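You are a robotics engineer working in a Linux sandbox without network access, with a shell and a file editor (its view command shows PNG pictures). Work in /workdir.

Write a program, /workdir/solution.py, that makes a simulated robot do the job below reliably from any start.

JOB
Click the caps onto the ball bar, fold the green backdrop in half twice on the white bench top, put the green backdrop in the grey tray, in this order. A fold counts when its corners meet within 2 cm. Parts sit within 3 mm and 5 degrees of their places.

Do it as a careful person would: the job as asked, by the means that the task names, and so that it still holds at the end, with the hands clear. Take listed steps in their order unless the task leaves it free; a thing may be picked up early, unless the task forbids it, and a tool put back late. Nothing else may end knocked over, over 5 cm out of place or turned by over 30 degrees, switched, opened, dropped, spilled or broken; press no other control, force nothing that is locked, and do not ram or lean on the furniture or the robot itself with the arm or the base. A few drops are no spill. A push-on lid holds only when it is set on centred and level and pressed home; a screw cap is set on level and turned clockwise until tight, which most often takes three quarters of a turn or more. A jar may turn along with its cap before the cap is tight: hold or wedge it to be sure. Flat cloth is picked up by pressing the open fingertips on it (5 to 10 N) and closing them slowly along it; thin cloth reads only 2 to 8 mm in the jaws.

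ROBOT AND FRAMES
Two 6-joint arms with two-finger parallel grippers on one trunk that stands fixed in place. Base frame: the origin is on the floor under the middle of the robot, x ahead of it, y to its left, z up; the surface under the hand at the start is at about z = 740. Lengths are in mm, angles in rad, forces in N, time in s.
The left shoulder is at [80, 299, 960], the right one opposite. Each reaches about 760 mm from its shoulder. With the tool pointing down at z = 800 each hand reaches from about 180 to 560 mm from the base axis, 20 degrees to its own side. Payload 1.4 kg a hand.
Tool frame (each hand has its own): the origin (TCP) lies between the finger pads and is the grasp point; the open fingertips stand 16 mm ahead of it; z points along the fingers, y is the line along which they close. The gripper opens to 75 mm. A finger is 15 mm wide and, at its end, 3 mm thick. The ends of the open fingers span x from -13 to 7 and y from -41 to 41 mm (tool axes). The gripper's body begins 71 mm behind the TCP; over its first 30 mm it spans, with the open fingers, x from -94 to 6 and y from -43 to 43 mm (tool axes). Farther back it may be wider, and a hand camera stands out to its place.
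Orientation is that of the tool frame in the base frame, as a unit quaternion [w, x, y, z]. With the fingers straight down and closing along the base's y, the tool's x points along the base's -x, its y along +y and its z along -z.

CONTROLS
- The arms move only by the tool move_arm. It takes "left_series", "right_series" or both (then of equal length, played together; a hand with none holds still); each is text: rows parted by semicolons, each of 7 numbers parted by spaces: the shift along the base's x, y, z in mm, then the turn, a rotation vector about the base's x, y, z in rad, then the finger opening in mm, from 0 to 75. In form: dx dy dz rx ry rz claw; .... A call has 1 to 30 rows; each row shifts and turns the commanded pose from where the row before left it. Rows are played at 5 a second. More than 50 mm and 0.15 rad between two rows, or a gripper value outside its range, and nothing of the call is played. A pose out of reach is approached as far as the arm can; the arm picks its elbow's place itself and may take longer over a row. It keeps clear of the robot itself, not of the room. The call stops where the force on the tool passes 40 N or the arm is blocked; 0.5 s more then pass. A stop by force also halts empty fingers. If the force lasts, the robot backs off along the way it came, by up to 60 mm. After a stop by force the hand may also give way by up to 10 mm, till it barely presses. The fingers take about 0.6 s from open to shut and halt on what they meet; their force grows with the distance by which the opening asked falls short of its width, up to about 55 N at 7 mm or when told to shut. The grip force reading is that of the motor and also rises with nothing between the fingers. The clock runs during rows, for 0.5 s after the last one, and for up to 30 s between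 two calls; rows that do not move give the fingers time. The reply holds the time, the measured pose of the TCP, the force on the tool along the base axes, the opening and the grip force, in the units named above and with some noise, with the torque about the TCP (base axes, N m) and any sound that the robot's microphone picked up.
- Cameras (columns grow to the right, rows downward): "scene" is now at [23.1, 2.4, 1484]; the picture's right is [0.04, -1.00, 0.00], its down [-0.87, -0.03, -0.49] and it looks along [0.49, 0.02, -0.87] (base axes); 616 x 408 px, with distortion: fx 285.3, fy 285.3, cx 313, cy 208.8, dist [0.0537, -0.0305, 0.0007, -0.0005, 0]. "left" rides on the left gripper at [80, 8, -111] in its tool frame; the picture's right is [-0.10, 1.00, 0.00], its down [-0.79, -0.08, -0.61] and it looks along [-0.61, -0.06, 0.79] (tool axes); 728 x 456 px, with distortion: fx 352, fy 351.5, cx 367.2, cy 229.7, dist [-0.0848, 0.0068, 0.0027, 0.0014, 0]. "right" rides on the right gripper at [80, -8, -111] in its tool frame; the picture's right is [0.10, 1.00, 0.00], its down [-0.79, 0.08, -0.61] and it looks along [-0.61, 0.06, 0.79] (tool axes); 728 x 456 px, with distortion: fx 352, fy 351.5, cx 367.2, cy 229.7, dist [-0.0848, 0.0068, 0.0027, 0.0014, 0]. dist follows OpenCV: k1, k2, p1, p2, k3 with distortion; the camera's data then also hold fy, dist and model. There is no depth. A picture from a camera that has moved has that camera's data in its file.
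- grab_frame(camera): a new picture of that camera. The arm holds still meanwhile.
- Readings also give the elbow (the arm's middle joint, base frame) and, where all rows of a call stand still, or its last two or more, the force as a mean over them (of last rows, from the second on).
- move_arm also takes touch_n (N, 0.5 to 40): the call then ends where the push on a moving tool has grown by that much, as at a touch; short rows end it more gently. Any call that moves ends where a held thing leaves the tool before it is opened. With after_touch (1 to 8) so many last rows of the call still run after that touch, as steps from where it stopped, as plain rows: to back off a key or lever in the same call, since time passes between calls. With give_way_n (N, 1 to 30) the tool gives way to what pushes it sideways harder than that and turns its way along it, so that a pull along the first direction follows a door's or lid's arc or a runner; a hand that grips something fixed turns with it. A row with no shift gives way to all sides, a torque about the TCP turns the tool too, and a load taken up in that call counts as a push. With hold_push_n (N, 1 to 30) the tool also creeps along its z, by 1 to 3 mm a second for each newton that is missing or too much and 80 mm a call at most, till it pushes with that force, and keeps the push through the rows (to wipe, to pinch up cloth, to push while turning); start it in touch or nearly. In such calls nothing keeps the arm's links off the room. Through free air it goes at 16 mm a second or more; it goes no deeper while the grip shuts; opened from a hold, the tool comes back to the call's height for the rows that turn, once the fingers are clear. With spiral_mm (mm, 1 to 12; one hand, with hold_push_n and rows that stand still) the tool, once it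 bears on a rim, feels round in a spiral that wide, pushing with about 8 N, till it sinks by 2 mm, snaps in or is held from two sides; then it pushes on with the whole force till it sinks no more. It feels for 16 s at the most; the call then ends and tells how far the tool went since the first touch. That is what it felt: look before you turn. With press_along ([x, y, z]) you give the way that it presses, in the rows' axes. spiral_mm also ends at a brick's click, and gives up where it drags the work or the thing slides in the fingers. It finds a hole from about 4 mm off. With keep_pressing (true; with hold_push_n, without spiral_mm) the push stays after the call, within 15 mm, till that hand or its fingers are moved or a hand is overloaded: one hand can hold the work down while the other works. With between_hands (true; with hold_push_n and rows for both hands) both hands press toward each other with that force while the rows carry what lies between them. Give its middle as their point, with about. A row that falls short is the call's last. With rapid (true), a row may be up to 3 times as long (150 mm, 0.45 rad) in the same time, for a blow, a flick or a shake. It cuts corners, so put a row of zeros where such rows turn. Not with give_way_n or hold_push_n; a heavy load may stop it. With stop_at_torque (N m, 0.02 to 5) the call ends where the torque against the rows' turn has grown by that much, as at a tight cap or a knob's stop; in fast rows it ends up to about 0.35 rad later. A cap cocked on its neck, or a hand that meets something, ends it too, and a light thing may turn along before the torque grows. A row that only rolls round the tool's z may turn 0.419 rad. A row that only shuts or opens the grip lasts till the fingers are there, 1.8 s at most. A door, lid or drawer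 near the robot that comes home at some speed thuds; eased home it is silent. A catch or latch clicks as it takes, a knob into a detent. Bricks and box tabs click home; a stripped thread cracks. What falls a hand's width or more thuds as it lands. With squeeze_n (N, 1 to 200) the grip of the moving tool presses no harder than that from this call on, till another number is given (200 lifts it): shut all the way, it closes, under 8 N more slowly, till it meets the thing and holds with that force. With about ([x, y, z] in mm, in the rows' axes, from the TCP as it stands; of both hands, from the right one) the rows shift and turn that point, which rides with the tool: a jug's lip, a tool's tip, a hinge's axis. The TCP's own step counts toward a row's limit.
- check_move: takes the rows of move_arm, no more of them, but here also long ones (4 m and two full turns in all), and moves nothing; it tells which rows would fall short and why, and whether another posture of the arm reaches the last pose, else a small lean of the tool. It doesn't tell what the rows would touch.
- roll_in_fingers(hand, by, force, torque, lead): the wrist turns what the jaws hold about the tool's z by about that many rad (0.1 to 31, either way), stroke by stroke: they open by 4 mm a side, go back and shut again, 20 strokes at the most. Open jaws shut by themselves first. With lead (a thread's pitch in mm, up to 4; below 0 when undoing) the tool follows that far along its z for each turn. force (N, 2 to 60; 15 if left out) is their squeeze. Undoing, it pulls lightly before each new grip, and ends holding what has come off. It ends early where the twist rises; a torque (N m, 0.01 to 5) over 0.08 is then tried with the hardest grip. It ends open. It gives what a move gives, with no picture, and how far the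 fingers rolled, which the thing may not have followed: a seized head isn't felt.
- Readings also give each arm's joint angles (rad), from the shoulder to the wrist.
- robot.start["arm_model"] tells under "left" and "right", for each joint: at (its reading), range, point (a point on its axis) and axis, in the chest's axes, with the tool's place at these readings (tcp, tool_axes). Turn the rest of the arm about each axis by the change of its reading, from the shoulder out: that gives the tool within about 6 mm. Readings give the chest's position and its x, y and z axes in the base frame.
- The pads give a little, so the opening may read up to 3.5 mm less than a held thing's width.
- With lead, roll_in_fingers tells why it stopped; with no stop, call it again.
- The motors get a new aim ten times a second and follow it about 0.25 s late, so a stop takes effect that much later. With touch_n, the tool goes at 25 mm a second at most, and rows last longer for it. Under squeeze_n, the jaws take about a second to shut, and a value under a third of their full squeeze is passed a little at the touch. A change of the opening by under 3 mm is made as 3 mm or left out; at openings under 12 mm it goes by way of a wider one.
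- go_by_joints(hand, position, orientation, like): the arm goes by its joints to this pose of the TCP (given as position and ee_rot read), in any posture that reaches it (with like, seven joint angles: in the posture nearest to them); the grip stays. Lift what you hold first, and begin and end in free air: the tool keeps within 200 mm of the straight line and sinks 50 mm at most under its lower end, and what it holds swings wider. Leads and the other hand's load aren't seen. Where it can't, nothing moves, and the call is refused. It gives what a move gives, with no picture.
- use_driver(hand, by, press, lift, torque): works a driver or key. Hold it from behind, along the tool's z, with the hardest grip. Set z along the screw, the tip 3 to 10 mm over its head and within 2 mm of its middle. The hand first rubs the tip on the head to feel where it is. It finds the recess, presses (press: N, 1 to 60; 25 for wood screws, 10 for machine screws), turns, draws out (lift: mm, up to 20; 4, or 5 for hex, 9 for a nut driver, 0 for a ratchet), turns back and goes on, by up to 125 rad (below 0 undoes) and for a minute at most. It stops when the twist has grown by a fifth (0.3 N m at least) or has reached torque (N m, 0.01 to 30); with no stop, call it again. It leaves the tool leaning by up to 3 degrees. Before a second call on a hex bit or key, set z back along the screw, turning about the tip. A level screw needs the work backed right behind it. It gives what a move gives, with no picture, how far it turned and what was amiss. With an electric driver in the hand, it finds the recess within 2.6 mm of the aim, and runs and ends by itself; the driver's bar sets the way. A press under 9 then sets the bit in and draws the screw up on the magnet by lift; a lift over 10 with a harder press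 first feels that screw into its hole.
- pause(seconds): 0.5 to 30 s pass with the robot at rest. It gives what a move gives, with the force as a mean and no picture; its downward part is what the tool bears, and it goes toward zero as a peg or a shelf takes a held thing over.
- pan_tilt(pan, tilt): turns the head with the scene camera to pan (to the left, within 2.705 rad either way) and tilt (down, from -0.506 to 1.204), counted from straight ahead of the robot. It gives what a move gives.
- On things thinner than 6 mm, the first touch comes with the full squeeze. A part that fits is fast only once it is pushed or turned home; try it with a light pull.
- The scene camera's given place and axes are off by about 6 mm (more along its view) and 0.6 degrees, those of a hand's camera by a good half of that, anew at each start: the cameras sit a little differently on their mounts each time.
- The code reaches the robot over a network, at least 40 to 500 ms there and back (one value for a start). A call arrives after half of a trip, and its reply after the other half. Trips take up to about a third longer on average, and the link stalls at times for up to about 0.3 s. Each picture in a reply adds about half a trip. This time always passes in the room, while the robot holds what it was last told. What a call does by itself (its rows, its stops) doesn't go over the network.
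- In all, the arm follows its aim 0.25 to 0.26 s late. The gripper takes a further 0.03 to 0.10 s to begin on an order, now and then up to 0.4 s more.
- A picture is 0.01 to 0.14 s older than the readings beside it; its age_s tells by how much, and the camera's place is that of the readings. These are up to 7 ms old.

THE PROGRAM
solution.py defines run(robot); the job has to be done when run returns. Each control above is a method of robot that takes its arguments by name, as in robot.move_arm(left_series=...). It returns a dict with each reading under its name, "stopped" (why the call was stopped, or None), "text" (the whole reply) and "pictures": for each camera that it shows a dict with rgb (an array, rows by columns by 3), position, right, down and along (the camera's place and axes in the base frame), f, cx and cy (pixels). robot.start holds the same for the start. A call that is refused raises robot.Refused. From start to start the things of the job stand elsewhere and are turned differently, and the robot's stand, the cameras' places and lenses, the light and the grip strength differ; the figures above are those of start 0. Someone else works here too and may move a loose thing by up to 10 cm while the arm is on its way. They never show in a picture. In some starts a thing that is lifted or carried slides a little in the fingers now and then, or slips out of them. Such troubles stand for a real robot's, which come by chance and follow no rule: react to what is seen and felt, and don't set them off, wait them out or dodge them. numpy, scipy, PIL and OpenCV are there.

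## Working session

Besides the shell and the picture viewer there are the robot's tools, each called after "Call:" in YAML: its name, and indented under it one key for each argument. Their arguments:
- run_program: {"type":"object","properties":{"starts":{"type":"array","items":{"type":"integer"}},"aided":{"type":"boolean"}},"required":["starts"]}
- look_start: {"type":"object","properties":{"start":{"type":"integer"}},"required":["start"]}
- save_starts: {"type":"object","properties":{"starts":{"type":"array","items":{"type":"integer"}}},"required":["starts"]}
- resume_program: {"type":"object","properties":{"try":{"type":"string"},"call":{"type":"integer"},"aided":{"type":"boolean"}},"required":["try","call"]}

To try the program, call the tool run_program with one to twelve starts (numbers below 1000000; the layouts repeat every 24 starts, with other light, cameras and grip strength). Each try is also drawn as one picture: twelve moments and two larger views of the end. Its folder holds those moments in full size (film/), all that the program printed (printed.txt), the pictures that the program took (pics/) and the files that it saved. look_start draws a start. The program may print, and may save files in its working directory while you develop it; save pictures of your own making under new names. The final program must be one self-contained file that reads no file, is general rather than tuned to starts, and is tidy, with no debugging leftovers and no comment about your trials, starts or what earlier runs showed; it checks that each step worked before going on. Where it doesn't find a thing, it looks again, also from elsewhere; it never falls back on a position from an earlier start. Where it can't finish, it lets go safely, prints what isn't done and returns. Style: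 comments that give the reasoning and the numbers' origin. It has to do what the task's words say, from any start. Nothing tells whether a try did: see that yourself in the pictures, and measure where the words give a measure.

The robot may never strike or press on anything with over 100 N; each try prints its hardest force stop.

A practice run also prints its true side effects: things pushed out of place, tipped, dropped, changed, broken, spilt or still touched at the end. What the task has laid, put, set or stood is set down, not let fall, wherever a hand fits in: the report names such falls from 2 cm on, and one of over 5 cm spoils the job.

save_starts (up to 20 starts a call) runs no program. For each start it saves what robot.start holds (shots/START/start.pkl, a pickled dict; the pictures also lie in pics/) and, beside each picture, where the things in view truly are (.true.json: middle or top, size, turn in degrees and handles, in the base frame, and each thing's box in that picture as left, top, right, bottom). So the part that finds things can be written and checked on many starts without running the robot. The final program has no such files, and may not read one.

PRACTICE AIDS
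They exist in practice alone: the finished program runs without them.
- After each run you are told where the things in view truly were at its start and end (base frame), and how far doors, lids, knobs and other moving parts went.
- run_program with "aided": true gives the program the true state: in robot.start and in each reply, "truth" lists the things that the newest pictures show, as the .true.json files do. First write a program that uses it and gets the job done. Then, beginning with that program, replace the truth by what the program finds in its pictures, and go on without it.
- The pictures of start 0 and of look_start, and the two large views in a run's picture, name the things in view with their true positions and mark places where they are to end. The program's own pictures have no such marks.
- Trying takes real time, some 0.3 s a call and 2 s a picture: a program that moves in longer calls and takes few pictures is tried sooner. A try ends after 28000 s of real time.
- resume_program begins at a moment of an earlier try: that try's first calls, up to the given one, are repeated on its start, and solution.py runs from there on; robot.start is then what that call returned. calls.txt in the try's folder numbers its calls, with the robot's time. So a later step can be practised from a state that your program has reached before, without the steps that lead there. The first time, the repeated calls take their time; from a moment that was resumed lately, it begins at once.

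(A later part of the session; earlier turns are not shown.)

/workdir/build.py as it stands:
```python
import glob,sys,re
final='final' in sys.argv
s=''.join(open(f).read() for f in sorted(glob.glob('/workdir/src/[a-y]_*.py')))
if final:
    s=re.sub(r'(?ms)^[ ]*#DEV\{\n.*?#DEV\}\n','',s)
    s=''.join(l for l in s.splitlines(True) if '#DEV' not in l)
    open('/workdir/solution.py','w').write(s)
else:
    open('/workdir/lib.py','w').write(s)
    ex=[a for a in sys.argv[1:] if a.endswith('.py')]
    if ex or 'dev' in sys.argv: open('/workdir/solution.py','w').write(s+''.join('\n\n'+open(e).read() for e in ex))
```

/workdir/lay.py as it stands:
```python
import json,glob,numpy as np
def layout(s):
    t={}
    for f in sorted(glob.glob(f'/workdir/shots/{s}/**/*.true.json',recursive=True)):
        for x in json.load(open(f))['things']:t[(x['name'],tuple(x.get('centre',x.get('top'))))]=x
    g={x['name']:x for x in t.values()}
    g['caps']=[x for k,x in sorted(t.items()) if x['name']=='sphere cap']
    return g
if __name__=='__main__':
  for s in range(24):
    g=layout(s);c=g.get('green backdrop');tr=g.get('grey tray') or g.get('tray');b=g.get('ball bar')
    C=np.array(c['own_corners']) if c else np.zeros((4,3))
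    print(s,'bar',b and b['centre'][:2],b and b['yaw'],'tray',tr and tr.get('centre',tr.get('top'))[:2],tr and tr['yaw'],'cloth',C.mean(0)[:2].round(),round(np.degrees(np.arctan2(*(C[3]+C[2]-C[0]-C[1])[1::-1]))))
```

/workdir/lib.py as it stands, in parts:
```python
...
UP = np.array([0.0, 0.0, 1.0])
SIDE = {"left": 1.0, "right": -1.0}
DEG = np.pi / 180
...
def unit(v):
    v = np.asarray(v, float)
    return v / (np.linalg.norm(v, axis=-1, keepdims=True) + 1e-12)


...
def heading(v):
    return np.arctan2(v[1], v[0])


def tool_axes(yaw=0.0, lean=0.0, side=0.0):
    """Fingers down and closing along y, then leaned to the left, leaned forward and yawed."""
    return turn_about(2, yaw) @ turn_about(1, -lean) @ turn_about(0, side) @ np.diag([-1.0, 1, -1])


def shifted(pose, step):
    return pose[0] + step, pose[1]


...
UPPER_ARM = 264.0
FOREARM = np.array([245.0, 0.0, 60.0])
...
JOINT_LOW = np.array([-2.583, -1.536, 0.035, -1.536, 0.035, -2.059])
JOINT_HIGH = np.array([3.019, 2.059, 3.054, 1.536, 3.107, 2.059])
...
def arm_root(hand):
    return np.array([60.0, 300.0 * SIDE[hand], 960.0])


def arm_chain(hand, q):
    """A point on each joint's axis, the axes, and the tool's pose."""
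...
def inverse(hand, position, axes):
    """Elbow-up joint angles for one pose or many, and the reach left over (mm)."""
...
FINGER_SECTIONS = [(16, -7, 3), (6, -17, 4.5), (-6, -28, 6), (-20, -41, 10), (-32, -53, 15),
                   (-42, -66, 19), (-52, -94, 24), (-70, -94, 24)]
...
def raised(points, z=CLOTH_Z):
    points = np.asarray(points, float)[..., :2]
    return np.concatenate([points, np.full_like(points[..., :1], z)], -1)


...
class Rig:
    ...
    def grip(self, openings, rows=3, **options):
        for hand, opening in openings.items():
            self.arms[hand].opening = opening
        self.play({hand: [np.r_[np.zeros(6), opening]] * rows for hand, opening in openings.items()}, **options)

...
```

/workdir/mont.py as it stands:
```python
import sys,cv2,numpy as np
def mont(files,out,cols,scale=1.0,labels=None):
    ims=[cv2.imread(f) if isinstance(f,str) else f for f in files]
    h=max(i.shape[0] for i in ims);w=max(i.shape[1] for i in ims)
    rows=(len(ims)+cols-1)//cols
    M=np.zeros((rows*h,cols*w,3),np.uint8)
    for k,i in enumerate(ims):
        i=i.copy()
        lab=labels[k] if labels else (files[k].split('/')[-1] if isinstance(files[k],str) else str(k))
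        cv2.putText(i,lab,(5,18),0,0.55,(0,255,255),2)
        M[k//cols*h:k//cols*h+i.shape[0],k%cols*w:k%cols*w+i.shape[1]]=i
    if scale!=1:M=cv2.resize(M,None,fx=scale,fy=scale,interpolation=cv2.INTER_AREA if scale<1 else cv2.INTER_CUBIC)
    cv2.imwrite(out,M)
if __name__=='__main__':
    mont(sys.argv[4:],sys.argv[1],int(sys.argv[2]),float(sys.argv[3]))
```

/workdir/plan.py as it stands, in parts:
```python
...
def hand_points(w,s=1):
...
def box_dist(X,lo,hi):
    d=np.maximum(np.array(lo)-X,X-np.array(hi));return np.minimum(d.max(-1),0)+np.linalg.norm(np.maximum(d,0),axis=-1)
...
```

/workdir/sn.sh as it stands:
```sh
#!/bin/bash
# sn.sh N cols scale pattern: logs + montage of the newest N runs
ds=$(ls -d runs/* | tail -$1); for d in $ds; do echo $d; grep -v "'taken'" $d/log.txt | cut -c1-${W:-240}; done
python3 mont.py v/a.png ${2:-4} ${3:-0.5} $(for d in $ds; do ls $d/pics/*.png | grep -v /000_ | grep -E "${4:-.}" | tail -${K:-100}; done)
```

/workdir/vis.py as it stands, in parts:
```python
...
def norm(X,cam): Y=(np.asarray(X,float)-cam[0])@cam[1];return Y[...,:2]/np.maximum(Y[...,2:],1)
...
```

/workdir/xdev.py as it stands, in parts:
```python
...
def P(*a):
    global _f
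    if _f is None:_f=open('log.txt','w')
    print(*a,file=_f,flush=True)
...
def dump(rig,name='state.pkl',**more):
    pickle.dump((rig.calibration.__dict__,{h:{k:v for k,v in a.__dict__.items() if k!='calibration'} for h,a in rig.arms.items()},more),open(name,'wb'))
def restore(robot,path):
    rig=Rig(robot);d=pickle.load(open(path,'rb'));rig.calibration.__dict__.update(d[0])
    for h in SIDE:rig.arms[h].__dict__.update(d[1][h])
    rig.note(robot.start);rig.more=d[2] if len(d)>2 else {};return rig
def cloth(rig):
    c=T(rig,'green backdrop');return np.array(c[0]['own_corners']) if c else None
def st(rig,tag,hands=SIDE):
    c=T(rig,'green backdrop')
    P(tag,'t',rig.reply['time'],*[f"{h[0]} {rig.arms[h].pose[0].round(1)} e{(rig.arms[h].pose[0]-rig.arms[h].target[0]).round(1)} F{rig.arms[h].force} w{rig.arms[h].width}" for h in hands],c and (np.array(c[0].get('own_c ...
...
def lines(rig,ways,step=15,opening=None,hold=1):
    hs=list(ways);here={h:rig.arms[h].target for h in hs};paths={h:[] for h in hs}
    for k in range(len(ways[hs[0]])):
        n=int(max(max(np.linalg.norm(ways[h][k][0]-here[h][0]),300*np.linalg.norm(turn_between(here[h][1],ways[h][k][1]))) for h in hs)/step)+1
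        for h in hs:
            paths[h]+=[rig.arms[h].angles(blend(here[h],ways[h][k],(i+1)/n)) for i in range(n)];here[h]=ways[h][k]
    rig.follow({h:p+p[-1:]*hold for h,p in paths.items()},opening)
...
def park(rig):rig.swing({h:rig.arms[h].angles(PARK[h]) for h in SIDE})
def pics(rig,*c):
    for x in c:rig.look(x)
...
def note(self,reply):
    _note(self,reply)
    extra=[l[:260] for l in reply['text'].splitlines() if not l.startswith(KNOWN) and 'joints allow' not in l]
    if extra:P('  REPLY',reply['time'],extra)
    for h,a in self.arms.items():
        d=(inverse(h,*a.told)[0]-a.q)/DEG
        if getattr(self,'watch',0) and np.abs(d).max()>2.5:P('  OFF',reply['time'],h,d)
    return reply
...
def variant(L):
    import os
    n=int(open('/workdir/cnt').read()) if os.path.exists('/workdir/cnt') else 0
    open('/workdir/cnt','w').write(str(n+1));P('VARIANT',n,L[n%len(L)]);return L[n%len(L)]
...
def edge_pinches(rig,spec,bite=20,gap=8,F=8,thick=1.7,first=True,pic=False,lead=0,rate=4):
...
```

```bash
cd /workdir; cat plan.py; python3 lay.py; cat x10.py | head -40
```

```text
from kin import *
def ikv(h,p,R):
    s=SIDE[h];W=p-166.3*R[:,:,2]-44*R[:,:,0]-[60,300*s,960.]
    az=np.arctan2(W[:,1],W[:,0]);c,sn=np.cos(az),np.sin(az)
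    rad=c[:,None]*R[:,0]+sn[:,None]*R[:,1];tan=-sn[:,None]*R[:,0]+c[:,None]*R[:,1]
    yaw=np.arcsin(np.clip(tan[:,2],-1,1));pitch=np.arctan2(-R[:,2,2],rad[:,2]);pitch=np.where(pitch<-np.pi/2,pitch+2*np.pi,pitch)
    roll=np.arctan2(tan[:,0],tan[:,1])
    u=np.hypot(W[:,0],W[:,1])-20-74*np.cos(pitch);v=W[:,2]+74*np.sin(pitch);L1,L2=264.,np.hypot(245,60)
    k=(u*u+v*v-L1*L1-L2*L2)/(2*L1*L2);e=np.arccos(np.clip(k,-1,1))
    q1=np.arctan2(u,v)-np.arctan2(L2*np.sin(e),L1+L2*np.cos(e));q3=e+np.arctan2(60,245)
    q=np.stack([-s*az,q1,0*az,q3,pitch-q1-q3+np.pi/2,np.pi/2+s*yaw,-s*roll],1)
    return q,L1+L2-np.hypot(u,v)
def hand_points(w,s=1):
    P=[]
    for sg in(1,-1):
        for z,xb,t in((16,-7,3),(6,-16,4.5),(-6,-27,6),(-20,-40,10),(-32,-53,15),(-42,-66,19),(-52,-94,24),(-70,-94,24)):
            for x in np.linspace(7,xb,int((7-xb)/16)+2):
                P+=[[x,sg*(w/2+t),z,0]]+([[x,sg*(w/2+1),z,0]] if z<0 else [])
    P+=[[x,y,z,0] for x in(6,-27,-60,-94) for y in(-45,-22,0,22,45) for z in(-64,-100)]
    P+=[[87,9*s,-120,18],[55,5*s,-121,7],[25,3*s,-121,7],[-44,0,-125,32],[-44,0,-166,38]]
    return np.array(P,float)
def seg_dist(X,c,a,r,L):
    d=X-c;t=d@a;rho=np.sqrt(np.maximum((d*d).sum(-1)-t*t,0))-r;t=np.abs(t)-L/2
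    return np.minimum(np.maximum(rho,t),0)+np.hypot(np.maximum(rho,0),np.maximum(t,0))
def box_dist(X,lo,hi):
    d=np.maximum(np.array(lo)-X,X-np.array(hi));return np.minimum(d.max(-1),0)+np.linalg.norm(np.maximum(d,0),axis=-1)
Z=np.array([0,0,1.])
def clearance(p,R,w,world,skip=None):
    H=hand_points(w);X=p[:,None]+np.einsum('nij,kj->nki',R,H[:,:3]);bar=world['bar']
    slack=np.clip((-H[:,2]-10)/60,0,1)*6+H[:,3]
    d=np.minimum(X[...,2]-740+4,box_dist(X,[-500,-450,700],[170,450,900])-15)
    d=np.minimum(d,bar[0]+410-X[...,0])
    d=np.minimum(d,box_dist(X,[bar[0]-130,bar[1]-22,700],[bar[0]+130,bar[1]+22,758]))
    for k,dx in enumerate((-105,-35,35,105)):
        if skip==('ball',k):continue
        c=np.array([bar[0]+dx,bar[1],783.]);d=np.minimum(d,seg_dist(X,c,Z,19,50) if k in world['done'] else seg_dist(X,c-3*Z,Z,16,44))
    for k,(c,a) in enumerate(world['caps']):
        if skip!=('cap',k):d=np.minimum(d,seg_dist(X,c,a,19,50))
    return (d-slack).min(1)
def poses(c,a,th,phis,grip=(1.5,0,3.),back=3):
    """tool poses holding cap (c, open dir a) with axis (sin th,0,cos th) in the tool"""
    u=np.cross(Z,a) if abs(a[2])<.9 else np.array([0,1.,0]);u/=np.linalg.norm(u);v=np.cross(a,u)
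    y=np.cos(phis)[:,None]*u+np.sin(phis)[:,None]*v;b=np.cross(y,a)
    z=np.cos(th)*a-np.sin(th)*b;x=np.sin(th)*a+np.cos(th)*b;R=np.stack([x,y,z],2)
    return c-back*a-R@np.array(grip),R
def score(p,R,w,world,skip):
    q,sl=ikv('left',p,R);m=np.minimum(q-LO,HI-q)[:,[0,1,3,4,5,6]].min(1);m=np.minimum(m,2.75-q[:,3]);m=np.minimum(m,1.35-abs(q[:,5]-np.pi/2))
    s=np.minimum(m*100,sl*1.0);ok=s>0
    if ok.any():s[ok]=np.minimum(s[ok],clearance(p[ok],R[ok],w,world,skip))
    return s
if __name__=='__main__':
    import json
    TH=np.radians(np.arange(-130,131,5));PH=np.radians(np.r_[-20:21:10,160:201:10]);PA=np.radians(np.arange(0,360,5))
    for s in range(24):
        th={}
        for c in ['scene','left','right']:
            for t in json.load(open(f'shots/{s}/pics/000_{c}.true.json'))['things']:th[(t['name'],tuple(t.get('centre',t.get('top'))))]=t
        W=dict(done=[],caps=[])
        for (n,p),t in sorted(th.items()):
            if n=='ball bar':W['bar']=p
            if n=='sphere cap':y=np.radians(t['yaw']);W['caps'].append((np.array(p),np.array([np.cos(y),np.sin(y),0]) if t['tilt'] else -Z))
        W0=dict(W,caps=[],done=[0,1,2,3])
        B=np.array([[score(*poses(np.array([W['bar'][0]+dx,W['bar'][1],783.]),-Z,t,PA),50,W0,('ball',k)).max() for t in TH] for k,dx in enumerate((-105,-35,35,105))])
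        line=f'{s:2d} bar{W["bar"][:2]} '
        for k,(c,a) in enumerate(W['caps']):
            for sg in(1,-1):
                P=np.array([score(*poses(c,a*sg,t,PH if abs(a[2])<.5 else PA),58,W,('cap',k)).max() for t in TH])
                D=np.minimum(B,P).max(1)
                if sg==1:line+=f' | {c[0]:.0f},{c[1]:.0f} any{P.max():.0f} '
                line+=''.join('#' if d>5 else '+' if d>2 else '.' for d in D)+' '
        print(line)
        if s in(0,8):
            for k in range(4):print('   ball',k,[int(round(np.degrees(t))) for t,b in zip(TH,B[k]) if b>4])
0 bar [383.0, 290.0] -90.0 tray [412.0, -342.0] -90.0 cloth [440.  44.] 3
1 bar [433.0, 290.0] -90.0 tray [464.0, -370.0] -88.0 cloth [479.  13.] 8
2 bar [483.0, 340.0] -90.0 tray [565.0, -274.0] -85.0 cloth [492.  82.] 8
3 bar [433.0, 390.0] -90.0 tray [536.0, -239.0] -91.0 cloth [440. 134.] 3
4 bar [483.0, 290.0] -90.0 tray [534.0, -341.0] -90.0 cloth [551.  36.] 5
5 bar [383.0, 290.0] -90.0 tray [395.0, -358.0] -84.0 cloth [439.  30.] 12
6 bar [383.0, 290.0] -90.0 tray [404.0, -333.0] -86.0 cloth [433.  22.] 8
7 bar [483.0, 290.0] -90.0 tray [553.0, -377.0] -87.0 cloth [534.  26.] 3
8 bar [533.0, 190.0] -90.0 tray [537.0, -461.0] -85.0 cloth [544. -52.] 5
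9 bar [433.0, 340.0] -90.0 tray [513.0, -323.0] -87.0 cloth [524.  84.] 9
10 bar [383.0, 290.0] -90.0 tray [436.0, -350.0] -103.0 cloth [444.  20.] 5
11 bar [533.0, 240.0] -90.0 tray [524.0, -404.0] -92.0 cloth [582. -10.] 8
12 bar [433.0, 340.0] -90.0 tray [549.0, -313.0] -99.0 cloth [441.  64.] 4
13 bar [483.0, 290.0] -90.0 tray [487.0, -348.0] -90.0 cloth [499.  42.] 3
14 bar [483.0, 340.0] -90.0 tray [507.0, -312.0] -95.0 cloth [552.  62.] 9
15 bar [483.0, 290.0] -90.0 tray [506.0, -340.0] -98.0 cloth [533.  34.] 4
16 bar [483.0, 340.0] -90.0 tray [548.0, -310.0] -82.0 cloth [504.  84.] 3
17 bar [383.0, 340.0] -90.0 tray [390.0, -287.0] -96.0 cloth [439.  60.] 6
18 bar [483.0, 390.0] -90.0 tray [554.0, -236.0] -95.0 cloth [544. 104.] 5
19 bar [433.0, 290.0] -90.0 tray [502.0, -354.0] -78.0 cloth [486.  22.] 14
20 bar [433.0, 290.0] -90.0 tray [511.0, -373.0] -92.0 cloth [529.  22.] 8
21 bar [483.0, 340.0] -90.0 tray [559.0, -289.0] -78.0 cloth [548.  82.] -1
22 bar [483.0, 290.0] -90.0 tray [598.0, -346.0] -97.0 cloth [540.  38.] 3
23 bar [483.0, 290.0] -90.0 tray [508.0, -344.0] -82.0 cloth [485.  36.] 8
def run(robot):
    rig=restore(robot,'/workdir/runs/021_start0/state.pkl');cal=rig.calibration
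    for h,ids in(('right',[1,2]),('left',[0,3])):
        s=SIDE[h];a=rig.arms[h];d=np.array([0,-s,0.])
        for i,(dx,lean,kw) in enumerate([(125,0,{}),(16,0,{}),(125,25,dict(tilt=4)),(16,25,dict(bite=30))]):
            C=cloth(rig)[ids];edge=np.array([C[:,0].max()+dx if dx<50 else C[:,0].min()+dx,s*np.abs(C[:,1]).max(),740])
            o,pose=edge_pinch(rig,h,edge,d,tool_axes(0,lean*DEG),first=True,pic=True,**kw)
            try:
                lines(rig,{h:[shifted(pose,40*UP+10*d)]});w2=a.width;z=cloth(rig)[ids,2];rig.look(h)
                lines(rig,{h:[shifted(pose,20*UP-15*d),shifted(pose,8*UP-8*d)]});rig.grip({h:30},rows=1);lines(rig,{h:[shifted(pose,40*UP-20*d)]});rig.look(h)
                P(h,dx,lean,kw,*o,w2,'z',z,'shift',(cloth(rig)[ids]-C)[:,:2].ravel())
            except Stopped as e:
                P(h,dx,lean,kw,*o,'STOP',e);rig.grip({h:30},rows=1);lines(rig,{h:[shifted(pose,40*UP)]});rig.anchor(h)
        lines(rig,{h:[shifted(rig.arms[h].target,80*UP)]});rig.swing({h:rig.arms[h].angles(PARK[h])})
```

```bash
cd /workdir
cat > t13.py <<'E'
from lib import *
from plan import hand_points,box_dist
def links(h,q):
    pts=arm_chain(h,q)[0];return pts
def segd(a,b,c,d):
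    t=np.linspace(0,1,12)[:,None];P=a+t*(b-a);Q=c+t*(d-c);return np.linalg.norm(P[:,None]-Q,axis=2).min()
def cands(h,p,yaws,w=30):
    out=[]
    for y in yaws:
        for l in range(-20,50,5):
            R=tool_axes(y*DEG,l*DEG);pos=np.array([p[0],p[1],744.])-16*R[:,2]
            q,sp=inverse(h,pos,R);m=np.minimum(q-JOINT_LOW,JOINT_HIGH-q).min()/DEG
            H=hand_points(w,SIDE[h]);X=pos+H[:,:3]@R.T
            c=(box_dist(X,[-500,-450,794],[165,450,893])-H[:,3]).min()
            if sp>15 and m>6 and c>12:out.append((y,l,X,H[:,3],links(h,q),sp,m))
    return out
def pair(A,B):
    best=[]
    for a in A:
        for b in B:
            d=(np.linalg.norm(a[2][:,None]-b[2],axis=2)-a[3][:,None]-b[3]).min()
            e=min(segd(a[4][i],a[4][i+1],b[4][j],b[4][j+1]) for i in(2,3) for j in(2,3))
            best.append((min(d,e-110),a[0],a[1],b[0],b[1],round(d),round(e)))
    return sorted(best,reverse=True)
for xn,y in[(290,-129),(320,-129),(365,-179),(365,-229),(365,-87),(365,-137),(320,-79),(320,65),(290,65),(365,-30)]:
  for Y in([-15,0,15],[-30],[-45],[-90]):
    A=cands('left',(xn+10,y+10),Y);B=cands('right',(xn+144,y+10),[-15,0,15])
    r=pair(A,B);print(xn,y,Y,len(A),len(B),[(round(x[0]),*x[1:]) for x in r[:2]])
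E
python3 build.py; python3 t13.py
```

```text
290 -129 [-15, 0, 15] 10 39 [(-2, -15, 10, -15, -10, 2, 108), (-4, -15, 10, -15, -15, 7, 106)]
290 -129 [-30] 3 39 [(11, -30, 15, -15, -20, 14, 121), (2, -30, 15, -15, -15, 2, 124)]
290 -129 [-45] 9 39 [(54, -45, 45, -15, -20, 54, 226), (47, -45, 40, -15, -20, 47, 210)]
290 -129 [-90] 9 39 [(41, -90, 25, -15, -20, 41, 159), (41, -90, 30, -15, -20, 41, 176)]
320 -129 [-15, 0, 15] 15 34 [(14, -15, 25, -15, -10, 14, 136), (10, -15, 25, 15, -5, 15, 120)]
320 -129 [-30] 9 34 [(41, -30, 45, 15, -5, 41, 205), (35, -30, 45, -15, -10, 35, 215)]
320 -129 [-45] 8 34 [(38, -45, 45, 15, -5, 38, 211), (31, -45, 40, 15, -5, 31, 194)]
320 -129 [-90] 9 34 [(20, -90, 20, -15, -10, 22, 130), (17, -90, 25, -15, -10, 17, 149)]
365 -179 [-15, 0, 15] 9 30 [(28, -15, 45, 15, 0, 28, 159), (20, -15, 45, 0, 0, 20, 165)]
365 -179 [-30] 5 30 [(32, -30, 45, 15, 0, 32, 179), (25, -30, 40, 15, 0, 25, 161)]
365 -179 [-45] 6 30 [(28, -45, 45, 15, 0, 28, 189), (21, -45, 45, 15, 5, 21, 201)]
365 -179 [-90] 5 30 [(12, -90, 45, 15, 25, 12, 147), (10, -90, 45, 15, 35, 10, 135)]
365 -229 [-15, 0, 15] 2 31 [(29, -15, 45, -15, -5, 29, 148), (28, -15, 45, 15, 0, 28, 151)]
365 -229 [-30] 3 31 [(32, -30, 45, 15, 0, 32, 173), (25, -30, 40, 15, 0, 25, 153)]
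365 -229 [-45] 4 31 [(28, -45, 45, 15, 0, 28, 185), (21, -45, 45, 15, 5, 21, 196)]
365 -229 [-90] 3 31 [(12, -90, 45, 15, 25, 12, 147), (10, -90, 45, 15, 35, 10, 134)]
365 -87 [-15, 0, 15] 28 25 [(11, -15, 45, 15, 45, 11, 128), (9, 15, 45, -15, 5, 9, 126)]
365 -87 [-30] 9 25 [(13, -30, 45, 15, 45, 13, 136), (9, -30, 45, 15, 10, 9, 203)]
365 -87 [-45] 9 25 [(14, -45, 45, 15, 10, 14, 207), (13, -45, 45, 15, 45, 13, 140)]
365 -87 [-90] 9 25 [(12, -90, 45, 15, 25, 12, 147), (10, -90, 45, 15, 35, 10, 135)]
365 -137 [-15, 0, 15] 20 28 [(18, 0, 45, -15, 0, 18, 148), (16, -15, 45, 15, 5, 16, 179)]
365 -137 [-30] 7 28 [(20, -30, 45, 15, 5, 20, 196), (13, -30, 45, 15, 45, 13, 131)]
365 -137 [-45] 7 28 [(21, -45, 45, 15, 5, 21, 202), (14, -45, 45, 15, 10, 14, 207)]
365 -137 [-90] 7 28 [(12, -90, 45, 15, 25, 12, 147), (10, -90, 45, 15, 35, 10, 135)]
320 -79 [-15, 0, 15] 24 31 [(7, 15, 25, -15, -5, 7, 118), (3, -15, 25, 15, 0, 3, 133)]
320 -79 [-30] 11 31 [(32, -30, 45, 15, 0, 32, 214), (25, -30, 40, 15, 0, 25, 198)]
320 -79 [-45] 10 31 [(28, -45, 45, 15, 0, 28, 218), (21, -45, 45, 15, 5, 21, 224)]
320 -79 [-90] 11 31 [(12, -90, 45, 15, 25, 12, 147), (10, -90, 45, 15, 35, 10, 135)]
320 65 [-15, 0, 15] 29 17 [(-7, -15, 25, -15, 30, -7, 111), (-7, -15, 20, 0, 20, -7, 119)]
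320 65 [-30] 14 17 [(13, -30, 45, 15, 45, 13, 144), (8, -30, 40, 15, 45, 8, 129)]
320 65 [-45] 14 17 [(13, -45, 45, 15, 45, 13, 144), (12, -45, 45, 15, 40, 12, 153)]
320 65 [-90] 14 17 [(12, -90, 45, 15, 25, 12, 147), (10, -90, 45, 15, 35, 10, 135)]
290 65 [-15, 0, 15] 19 21 [(-15, -15, 10, 15, 15, -1, 95), (-15, -15, 10, 0, 15, -12, 95)]
290 65 [-30] 8 21 [(-4, -30, 15, -15, 15, -4, 115), (-5, -30, 15, 0, 20, -5, 107)]
290 65 [-45] 14 21 [(13, -45, 45, 15, 45, 13, 144), (12, -45, 45, 15, 40, 12, 153)]
290 65 [-90] 14 21 [(12, -90, 45, 15, 25, 12, 147), (10, -90, 45, 15, 35, 10, 135)]
365 -30 [-15, 0, 15] 36 21 [(11, -15, 45, 15, 45, 11, 133), (7, -15, 45, 15, 40, 7, 146)]
365 -30 [-30] 11 21 [(13, -30, 45, 15, 45, 13, 139), (8, -30, 40, 15, 45, 8, 124)]
365 -30 [-45] 11 21 [(13, -45, 45, 15, 45, 13, 142), (12, -45, 45, 15, 40, 12, 151)]
365 -30 [-90] 12 21 [(12, -90, 45, 15, 25, 12, 147), (10, -90, 45, 15, 35, 10, 135)]
```

```bash
cd /workdir; cat > x29.py <<'E'
def run(robot):
    bite,H=variant([(22,260),(40,260)])
    rig=restore(robot,'/workdir/runs/048_start0/state.pkl');cal=rig.calibration
    C=cloth(rig);r=rig.arms['right'];l=rig.arms['left'];v=unit(C[0]+C[3]-C[1]-C[2]);v[2]=0;u=np.cross(v,UP);yaw=heading(u)
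    Cc=raised((C[1]+C[2])/2);B=Cc-153*u
    R={'right':tool_axes(yaw,3*DEG),'left':tool_axes(yaw-35*DEG,45*DEG)}
    dl=R['left'][:,1]
    g=edge_pinches(rig,{'right':(Cc-10*u,v,R['right']),'left':(B+3*u,dl,R['left'])},bite,pic=True)
    def at(dy,z):return {h:shifted(g[h],dy*v+z*UP) for h in SIDE}
    def go(*W,step=20):lines(rig,{h:[w[h] for w in W] for h in SIDE},step=step)
    go(at(0,40));st(rig,'lift');pics(rig,'right','left')
    R2={'right':tool_axes(yaw,15*DEG),'left':tool_axes(yaw-35*DEG,55*DEG)}
    def at2(dy,z):return {h:(g[h][0]+dy*v+z*UP+16*(g[h][1]-R2[h])[:,2],R2[h]) for h in SIDE}
    go(at2(0,H));st(rig,'high');pics(rig,'scene')
    go(at2(-15,165));st(rig,'turn');pics(rig,'scene','right','left')
    C=cloth(rig);D=(C[0]+C[3])/2;dy=(D-Cc)@v-bite-10;P('dy',dy)
    go(at(dy-35,45),at(dy,12));st(rig,'down');pics(rig,'right','left');dump(rig,g=g,v=v,u=u,dy=dy)
    rig.grip({h:30 for h in SIDE},rows=1);st(rig,'open');pics(rig,'right','left')
    go(at(dy+40,14),at(dy+40,90));st(rig,'up');pics(rig,'right','left')
    park(rig);rig.note(robot.pause(seconds=.5));st(rig,'end',[]);pics(rig,'scene')
E
rm -f cnt; python3 build.py xdev.py x29.py; tail -3 runs/048_start0/calls.txt
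```

```text
77 136.9 s move_arm
78 137.9 s pause
79 138.0 s grab_frame
```

Call:
resume_program:
  try: "048_start0"
  call: 79
  aided: true

```text
start 0: the program crashed; ended at 159 s after 17 calls; force stops 0; side effects: bd cloth is still touched; picture: runs/062_start0/film.png
truly, at the start (base frame, mm): sphere cap middle [653.0, 451.0, 759.0], turned -31.0 degrees; sphere cap middle [361.0, 394.0, 759.0], turned 169.0 degrees; sphere cap middle [281.0, 362.0, 759.0], turned -144.0 degrees; sphere cap middle [476.0, 379.0, 759.0], turned 149.0 degrees; green backdrop middle [440.0, 44.0, 741.0], its own corners [[278.0, 225.0, 741.0], [296.0, -154.0, 741.0], [604.0, -137.0, 741.0], [582.0, 241.0, 742.0]], 98% lying open; white bench top top [498.0, -295.0, 740.0], turned -90.0 degrees; tray top [412.0, -342.0, 744.0], turned -90.0 degrees; ball bar middle [383.0, 290.0, 771.0], turned -90.0 degrees; grey tray middle [412.0, -342.0, 752.0], turned -90.0 degrees
truly, at the end (base frame, mm): sphere cap middle [653.0, 451.0, 759.0], turned -31.0 degrees; sphere cap middle [281.0, 362.0, 759.0], turned -144.0 degrees; green backdrop middle [414.0, -21.0, 796.0], its own corners [[496.0, 135.0, 741.0], [488.0, -107.0, 919.0], [486.0, -107.0, 935.0], [497.0, 130.0, 743.0]], 35% lying open; white bench top top [498.0, -295.0, 740.0], turned -90.0 degrees; tray top [412.0, -342.0, 744.0], turned -90.0 degrees; grey tray middle [412.0, -342.0, 752.0], turned -90.0 degrees; ball bar middle [383.0, 290.0, 771.0], turned -90.0 degrees
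Traceback (most recent call last):
  File "solution.py", line 1063, in run
    go(at2(0,H));st(rig,'high');pics(rig,'scene')
    ~~^^^^^^^^^^
  File "solution.py", line 1059, in go
    def go(*W,step=20):lines(rig,{h:[w[h] for w in W] for h in SIDE},step=step)
                       ~~~~~^^^^^^^^^^^^^^^^^^^^^^^^^^^^^^^^^^^^^^^^^^^^^^^^^^^
  File "solution.py", line 884, in lines
    rig.follow({h:p+p[-1:]*hold for h,p in paths.items()},opening)
    ~~~~~~~~~~^^^^^^^^^^^^^^^^^^^^^^^^^^^^^^^^^^^^^^^^^^^^^^^^^^^^
  File "solution.py", line 765, in follow
    self.play({hand: [self.arms[hand].step_to(q, self.arms[hand].opening if opening is None else opening)
    ~~~~~~~~~^^^^^^^^^^^^^^^^^^^^^^^^^^^^^^^^^^^^^^^^^^^^^^^^^^^^^^^^^^^^^^^^^^^^^^^^^^^^^^^^^^^^^^^^^^^^
  File "solution.py", line 747, in play
    raise Stopped(self.reply["stopped"] or "a pose was out of reach")
<run_path>.Stopped: stopped in row 10 (left hand): the arm was blocked (arm near the other arm); the commanded pose is now the measured one
```

```bash
cd /workdir; ./sn.sh 1 3 0.6
```

```text
runs/062_start0
VARIANT 0 (22, 260)
press right [-0.23 -2.42  3.26] tilt -0.7500330797839854 12.3
press left [-2.24 -0.46  1.34] tilt -0.2766412397938284 12.0
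shut right inner moved -4.802019246276845 w 5.4 8.2
shut left inner moved -4.378942684130022 w 3.4 7.3
lift t 156.2 l [ 342.5 -111.2  794. ] e[-1.5 -0.3 -3.7] F[-0.3  0.7 -3.3] w1.7 r [ 481.4 -112.4  791.8] e[-1.3 -0.5 -7.6] F[ 0.4  0.  -3.7] w2.0 ([[487, 249, 741], [490, -109, 772], [489, -109, 788], [488, 244, 743]], 788.0, 0.49)
  REPLY 158.9 ['stops so far: 1', 'stopped in row 10 (left hand): the arm was blocked (arm near the other arm); the commanded pose is now the measured one']
```

View /workdir/v/a.png

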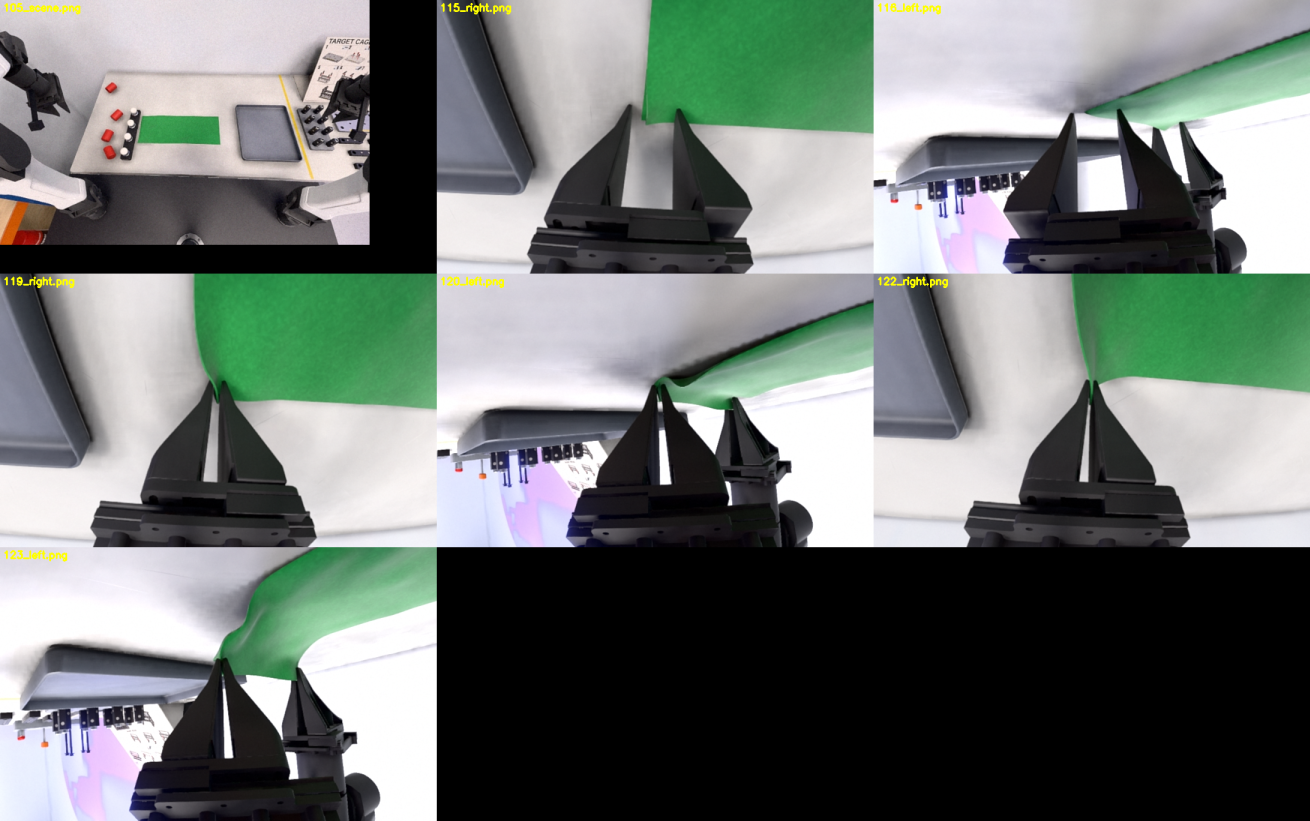

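```bash
cd /workdir; cat > t14.py <<'E'
from lib import *
def segd(a,b,c,d):
    t=np.linspace(0,1,30)[:,None];P=a+t*(b-a);Q=c+t*(d-c);return np.linalg.norm(P[:,None]-Q,axis=2).min()
for z in(760,800,850,900,930,960,1000):
    t=max(0,(z-800)/220)
    L=arm_chain('left',inverse('left',np.array([343,-111,z]),tool_axes(-35*DEG,(45+10*t)*DEG))[0])
    R=arm_chain('right',inverse('right',np.array([482,-112,z]),tool_axes(0,(3+12*t)*DEG))[0])
    l=np.vstack([L[0][1:5],L[2][0]-L[2][1]@[44,0,70],L[2][0]]);r=np.vstack([R[0][1:5],R[2][0]-R[2][1]@[44,0,70],R[2][0]])
    print(z,[[round(segd(l[i],l[i+1],r[j],r[j+1])) for j in range(5)] for i in range(1,5)])
print(l.round(),r.round())
E
python3 t14.py; grep -rn "other arm" runs/*/log.txt | cut -c1-220 | head; grep -ln check_move x*.py t*.py
```

```text
760 [[224, 217, 285, 288, 318], [220, 209, 251, 251, 261], [221, 209, 209, 194, 174], [262, 223, 209, 190, 139]]
800 [[214, 207, 285, 288, 318], [205, 196, 251, 251, 261], [205, 196, 209, 194, 174], [241, 212, 209, 190, 139]]
850 [[213, 206, 283, 287, 319], [196, 186, 249, 249, 262], [196, 185, 205, 192, 176], [224, 198, 205, 188, 139]]
900 [[213, 205, 281, 285, 320], [185, 175, 247, 247, 264], [185, 172, 201, 191, 178], [204, 181, 201, 186, 139]]
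930 [[213, 205, 280, 285, 320], [178, 168, 246, 246, 265], [176, 162, 199, 189, 179], [189, 168, 199, 184, 139]]
960 [[214, 206, 280, 284, 320], [170, 161, 244, 244, 265], [163, 149, 196, 188, 180], [171, 152, 196, 183, 139]]
1000 [[221, 210, 279, 283, 321], [161, 153, 243, 243, 266], [135, 122, 193, 186, 181], [136, 122, 193, 181, 139]]
[[  70.  283.  960.]
 [ 104.  220. 1214.]
 [ 226.    2. 1180.]
 [ 254.  -49. 1133.]
 [ 318.  -93. 1077.]
 [ 343. -111. 1000.]] [[  78. -292.  960.]
 [ 266. -209. 1126.]
 [ 470. -119. 1244.]
 [ 485. -112. 1172.]
 [ 508. -112. 1079.]
 [ 482. -112. 1000.]]
runs/052_start0/log.txt:5:  REPLY 116.0 ['right hand out of reach, approached as far as the arm can: row 2 (row 2: the arm would meet the other arm; short by 13.0 mm and 0.017 rad)']
runs/053_start0/log.txt:5:  REPLY 116.5 ['left hand out of reach, approached as far as the arm can: row 5 (row 5: the arm would meet the other arm; short by 8.0 mm and 0.017 rad)', 'right hand out of reach, approached as
runs/062_start0/log.txt:8:  REPLY 158.9 ['stops so far: 1', 'stopped in row 10 (left hand): the arm was blocked (arm near the other arm); the commanded pose is now the measured one']
x4.py
```

```bash
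cd /workdir; ls runs/062_start0 runs/062_start0/pics | head -40; tail -5 runs/062_start0/calls.txt; cat x4.py | head -30
```

```text
runs/062_start0:
calls.txt
film
film.png
log.txt
pics
printed.txt
solution.py

runs/062_start0/pics:
105_scene.json
105_scene.png
115_right.json
115_right.png
116_left.json
116_left.png
119_right.json
119_right.png
120_left.json
120_left.png
122_right.json
122_right.png
123_left.json
123_left.png
92 154.5 s grab_frame
93 156.2 s move_arm
94 156.2 s grab_frame
95 156.3 s grab_frame
96 158.9 s move_arm
import re
def run(robot):
    rig=Rig(robot);h='left';a=rig.arms[h]
    rig.swing({'right':rig.arms['right'].angles(PARK['right']),h:a.angles((np.array([420,280,950.]),tool_axes(0,10*DEG)))})
    rng=np.random.default_rng(0);out=[]
    while len(out)<420:
        y=rng.uniform(-200,560);z=rng.choice([757,757,780,830,880,950,1020]);yaw=rng.uniform(-110,110)*DEG
        az=np.arctan2(y-300,300);R=turn(rng.uniform(-15,50)*DEG*np.array([np.sin(az),-np.cos(az),0]))@tool_axes(az+yaw,0,0)
        if rng.random()<.5:R=tool_axes(rng.uniform(-30,30)*DEG+az*rng.random(),rng.uniform(-10,50)*DEG)
        for x in(450,400,500,350):
            q,sp=inverse(h,np.array([x,y,z]),R)
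            if sp>5 and (q>JOINT_LOW+.03).all() and (q<JOINT_HIGH-.03).all():break
        else:continue
        p=np.array([x,y,z],float);rows=[];cur=a.told
        for qq in np.linspace(a.goal,q,5)[1:]:
            n=forward(h,qq);rows.append(np.r_[n[0]-cur[0],turn_between(cur[1],n[1]),75]);cur=n
        rows.append([100-x,0,0,0,0,0,75])
        r=robot.check_move(left_series=';'.join(' '.join('%.4f'%v for v in w) for w in rows))
        out.append((p,R,r['text']))
        if len(out)<12:P(p,r['text'][:400])
    pickle.dump(out,open('data.pkl','wb'))
```

View /workdir/runs/062_start0/film.png

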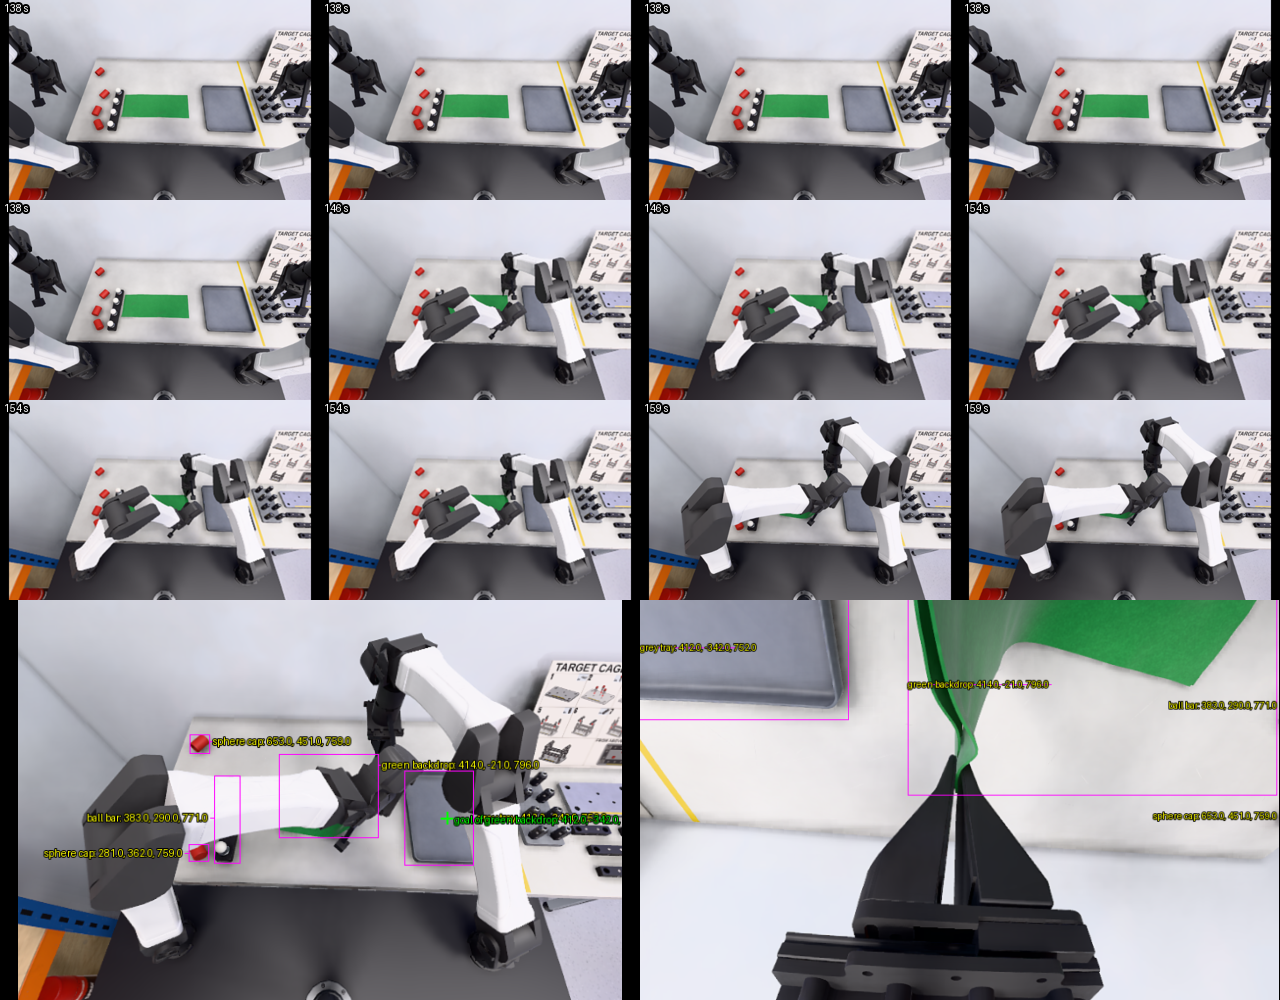

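```bash
cd /workdir; cat build.py; cat > src/b_zroom.py <<'E'


# --------------------------------------------------------------------------------------
# Clearances
# --------------------------------------------------------------------------------------

def hand_balls(hand, opening):
    """Rows (x, y, z, radius), in tool axes, of points and balls that outline a gripper."""
    balls = [[x, s * (opening / 2 + depth), z, 0] for s in (1, -1) for z, back, thickness in FINGER_SECTIONS
             for x in np.linspace(7, back, int((7 - back) / 16) + 2) for depth in ({thickness, 1} if z < 0 else {thickness})]
    balls += [[x, y, z, 0] for x in (6, -27, -60, -94) for y in (-45, -22, 0, 22, 45) for z in (-64, -100)]
    s = SIDE[hand]
    balls += [[87, 9 * s, -120, 18], [55, 5 * s, -121, 7], [25, 3 * s, -121, 7]]  # the camera on its stalk
    return np.array(balls + [[-44, 0, -125, 32], [-44, 0, -166, 38]], float)


def body_balls(hand, pose, opening):
    """Centres and radii of the gripper's balls, then the arm's, for one pose or many."""
    position, axes = pose
    local = hand_balls(hand, opening)
    q = inverse(hand, position, axes)[0][..., None, :]
    # In the arm's upright plane, a point is the complex number (outward + i * upward).
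    upper = 1j * np.exp(-1j * q[..., 1])
    fore = upper * np.exp(-1j * q[..., 2])
    elbow = 20 + UPPER_ARM * upper
    plane = np.concatenate([20 + UPPER_ARM * upper * np.linspace(0.2, 0.8, 5), elbow + 25j * fore,
                            elbow + fore * (np.linspace(40, FOREARM[0], 7) + 1j * FOREARM[2]),
                            elbow + fore * (FOREARM[0] + 1j * FOREARM[2] + 40 * np.exp(-1j * q[..., 3]))], -1)
    azimuth = -SIDE[hand] * q[..., 0]
    links = arm_root(hand) + np.stack([plane.real * np.cos(azimuth), plane.real * np.sin(azimuth), plane.imag], -1)
    centres = position[..., None, :] + local[:, :3] @ np.swapaxes(axes, -1, -2)
    return np.concatenate([centres, links], -2), np.r_[local[:, 3], [45] * 5, 62, [40] * 7, 38]


def gap_between(first, second):
    """The least distance between two sets of balls."""
    apart = np.linalg.norm(first[0][..., :, None, :] - second[0][..., None, :, :], axis=-1)
    return (apart - first[1][:, None] - second[1]).min((-1, -2))


def box_distance(points, low, high):
    out = np.maximum(np.asarray(low) - points, points - np.asarray(high))
    return np.minimum(out.max(-1), 0) + np.linalg.norm(np.maximum(out, 0), axis=-1)


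def cylinder_distance(points, centre, axis, radius, length):
    along = (points - centre) @ axis
    across = np.sqrt(np.maximum(((points - centre) ** 2).sum(-1) - along ** 2, 0)) - radius
    along = np.abs(along) - length / 2
    return np.minimum(np.maximum(across, along), 0) + np.hypot(np.maximum(across, 0), np.maximum(along, 0))
E
python3 build.py; cat > t14.py <<'E'
from lib import *
for z in(760,800,850,900,930,960,1000):
    t=max(0,(z-800)/220)
    L=body_balls('left',(np.array([343,-111,z]),tool_axes(-35*DEG,(45+10*t)*DEG)),2)
    R=body_balls('right',(np.array([482,-112,z]),tool_axes(0,(3+12*t)*DEG)),2)
    print(z,gap_between(L,R).round(),gap_between(L,(R[0][-14:],R[1][-14:])).round())
print(R[0][-14:].round(),arm_chain('right',inverse('right',np.array([482,-112,z]),tool_axes(0,(3+12*t)*DEG))[0])[0].round())
E
python3 t14.py
```

```text
import glob,sys,re
final='final' in sys.argv
s=''.join(open(f).read() for f in sorted(glob.glob('/workdir/src/[a-y]_*.py')))
if final:
    s=re.sub(r'(?ms)^[ ]*#DEV\{\n.*?#DEV\}\n','',s)
    s=''.join(l for l in s.splitlines(True) if '#DEV' not in l)
    open('/workdir/solution.py','w').write(s)
else:
    open('/workdir/lib.py','w').write(s)
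    ex=[a for a in sys.argv[1:] if a.endswith('.py')]
    if ex or 'dev' in sys.argv: open('/workdir/solution.py','w').write(s+''.join('\n\n'+open(e).read() for e in ex))
760 1.0 122.0
800 1.0 121.0
850 -0.0 108.0
900 -1.0 87.0
930 -2.0 71.0
960 -2.0 53.0
1000 0.0 25.0
[[ 116. -275.  993.]
 [ 144. -263. 1018.]
 [ 172. -250. 1043.]
 [ 200. -238. 1068.]
 [ 228. -225. 1093.]
 [ 260. -211. 1150.]
 [ 288. -199. 1194.]
 [ 318. -186. 1202.]
 [ 349. -172. 1211.]
 [ 379. -159. 1219.]
 [ 409. -145. 1227.]
 [ 439. -132. 1236.]
 [ 470. -119. 1244.]
 [ 478. -115. 1205.]] [[  60. -300.  960.]
 [  78. -292.  960.]
 [ 266. -209. 1126.]
 [ 470. -119. 1244.]
 [ 485. -112. 1172.]
 [ 485. -112. 1172.]]
```

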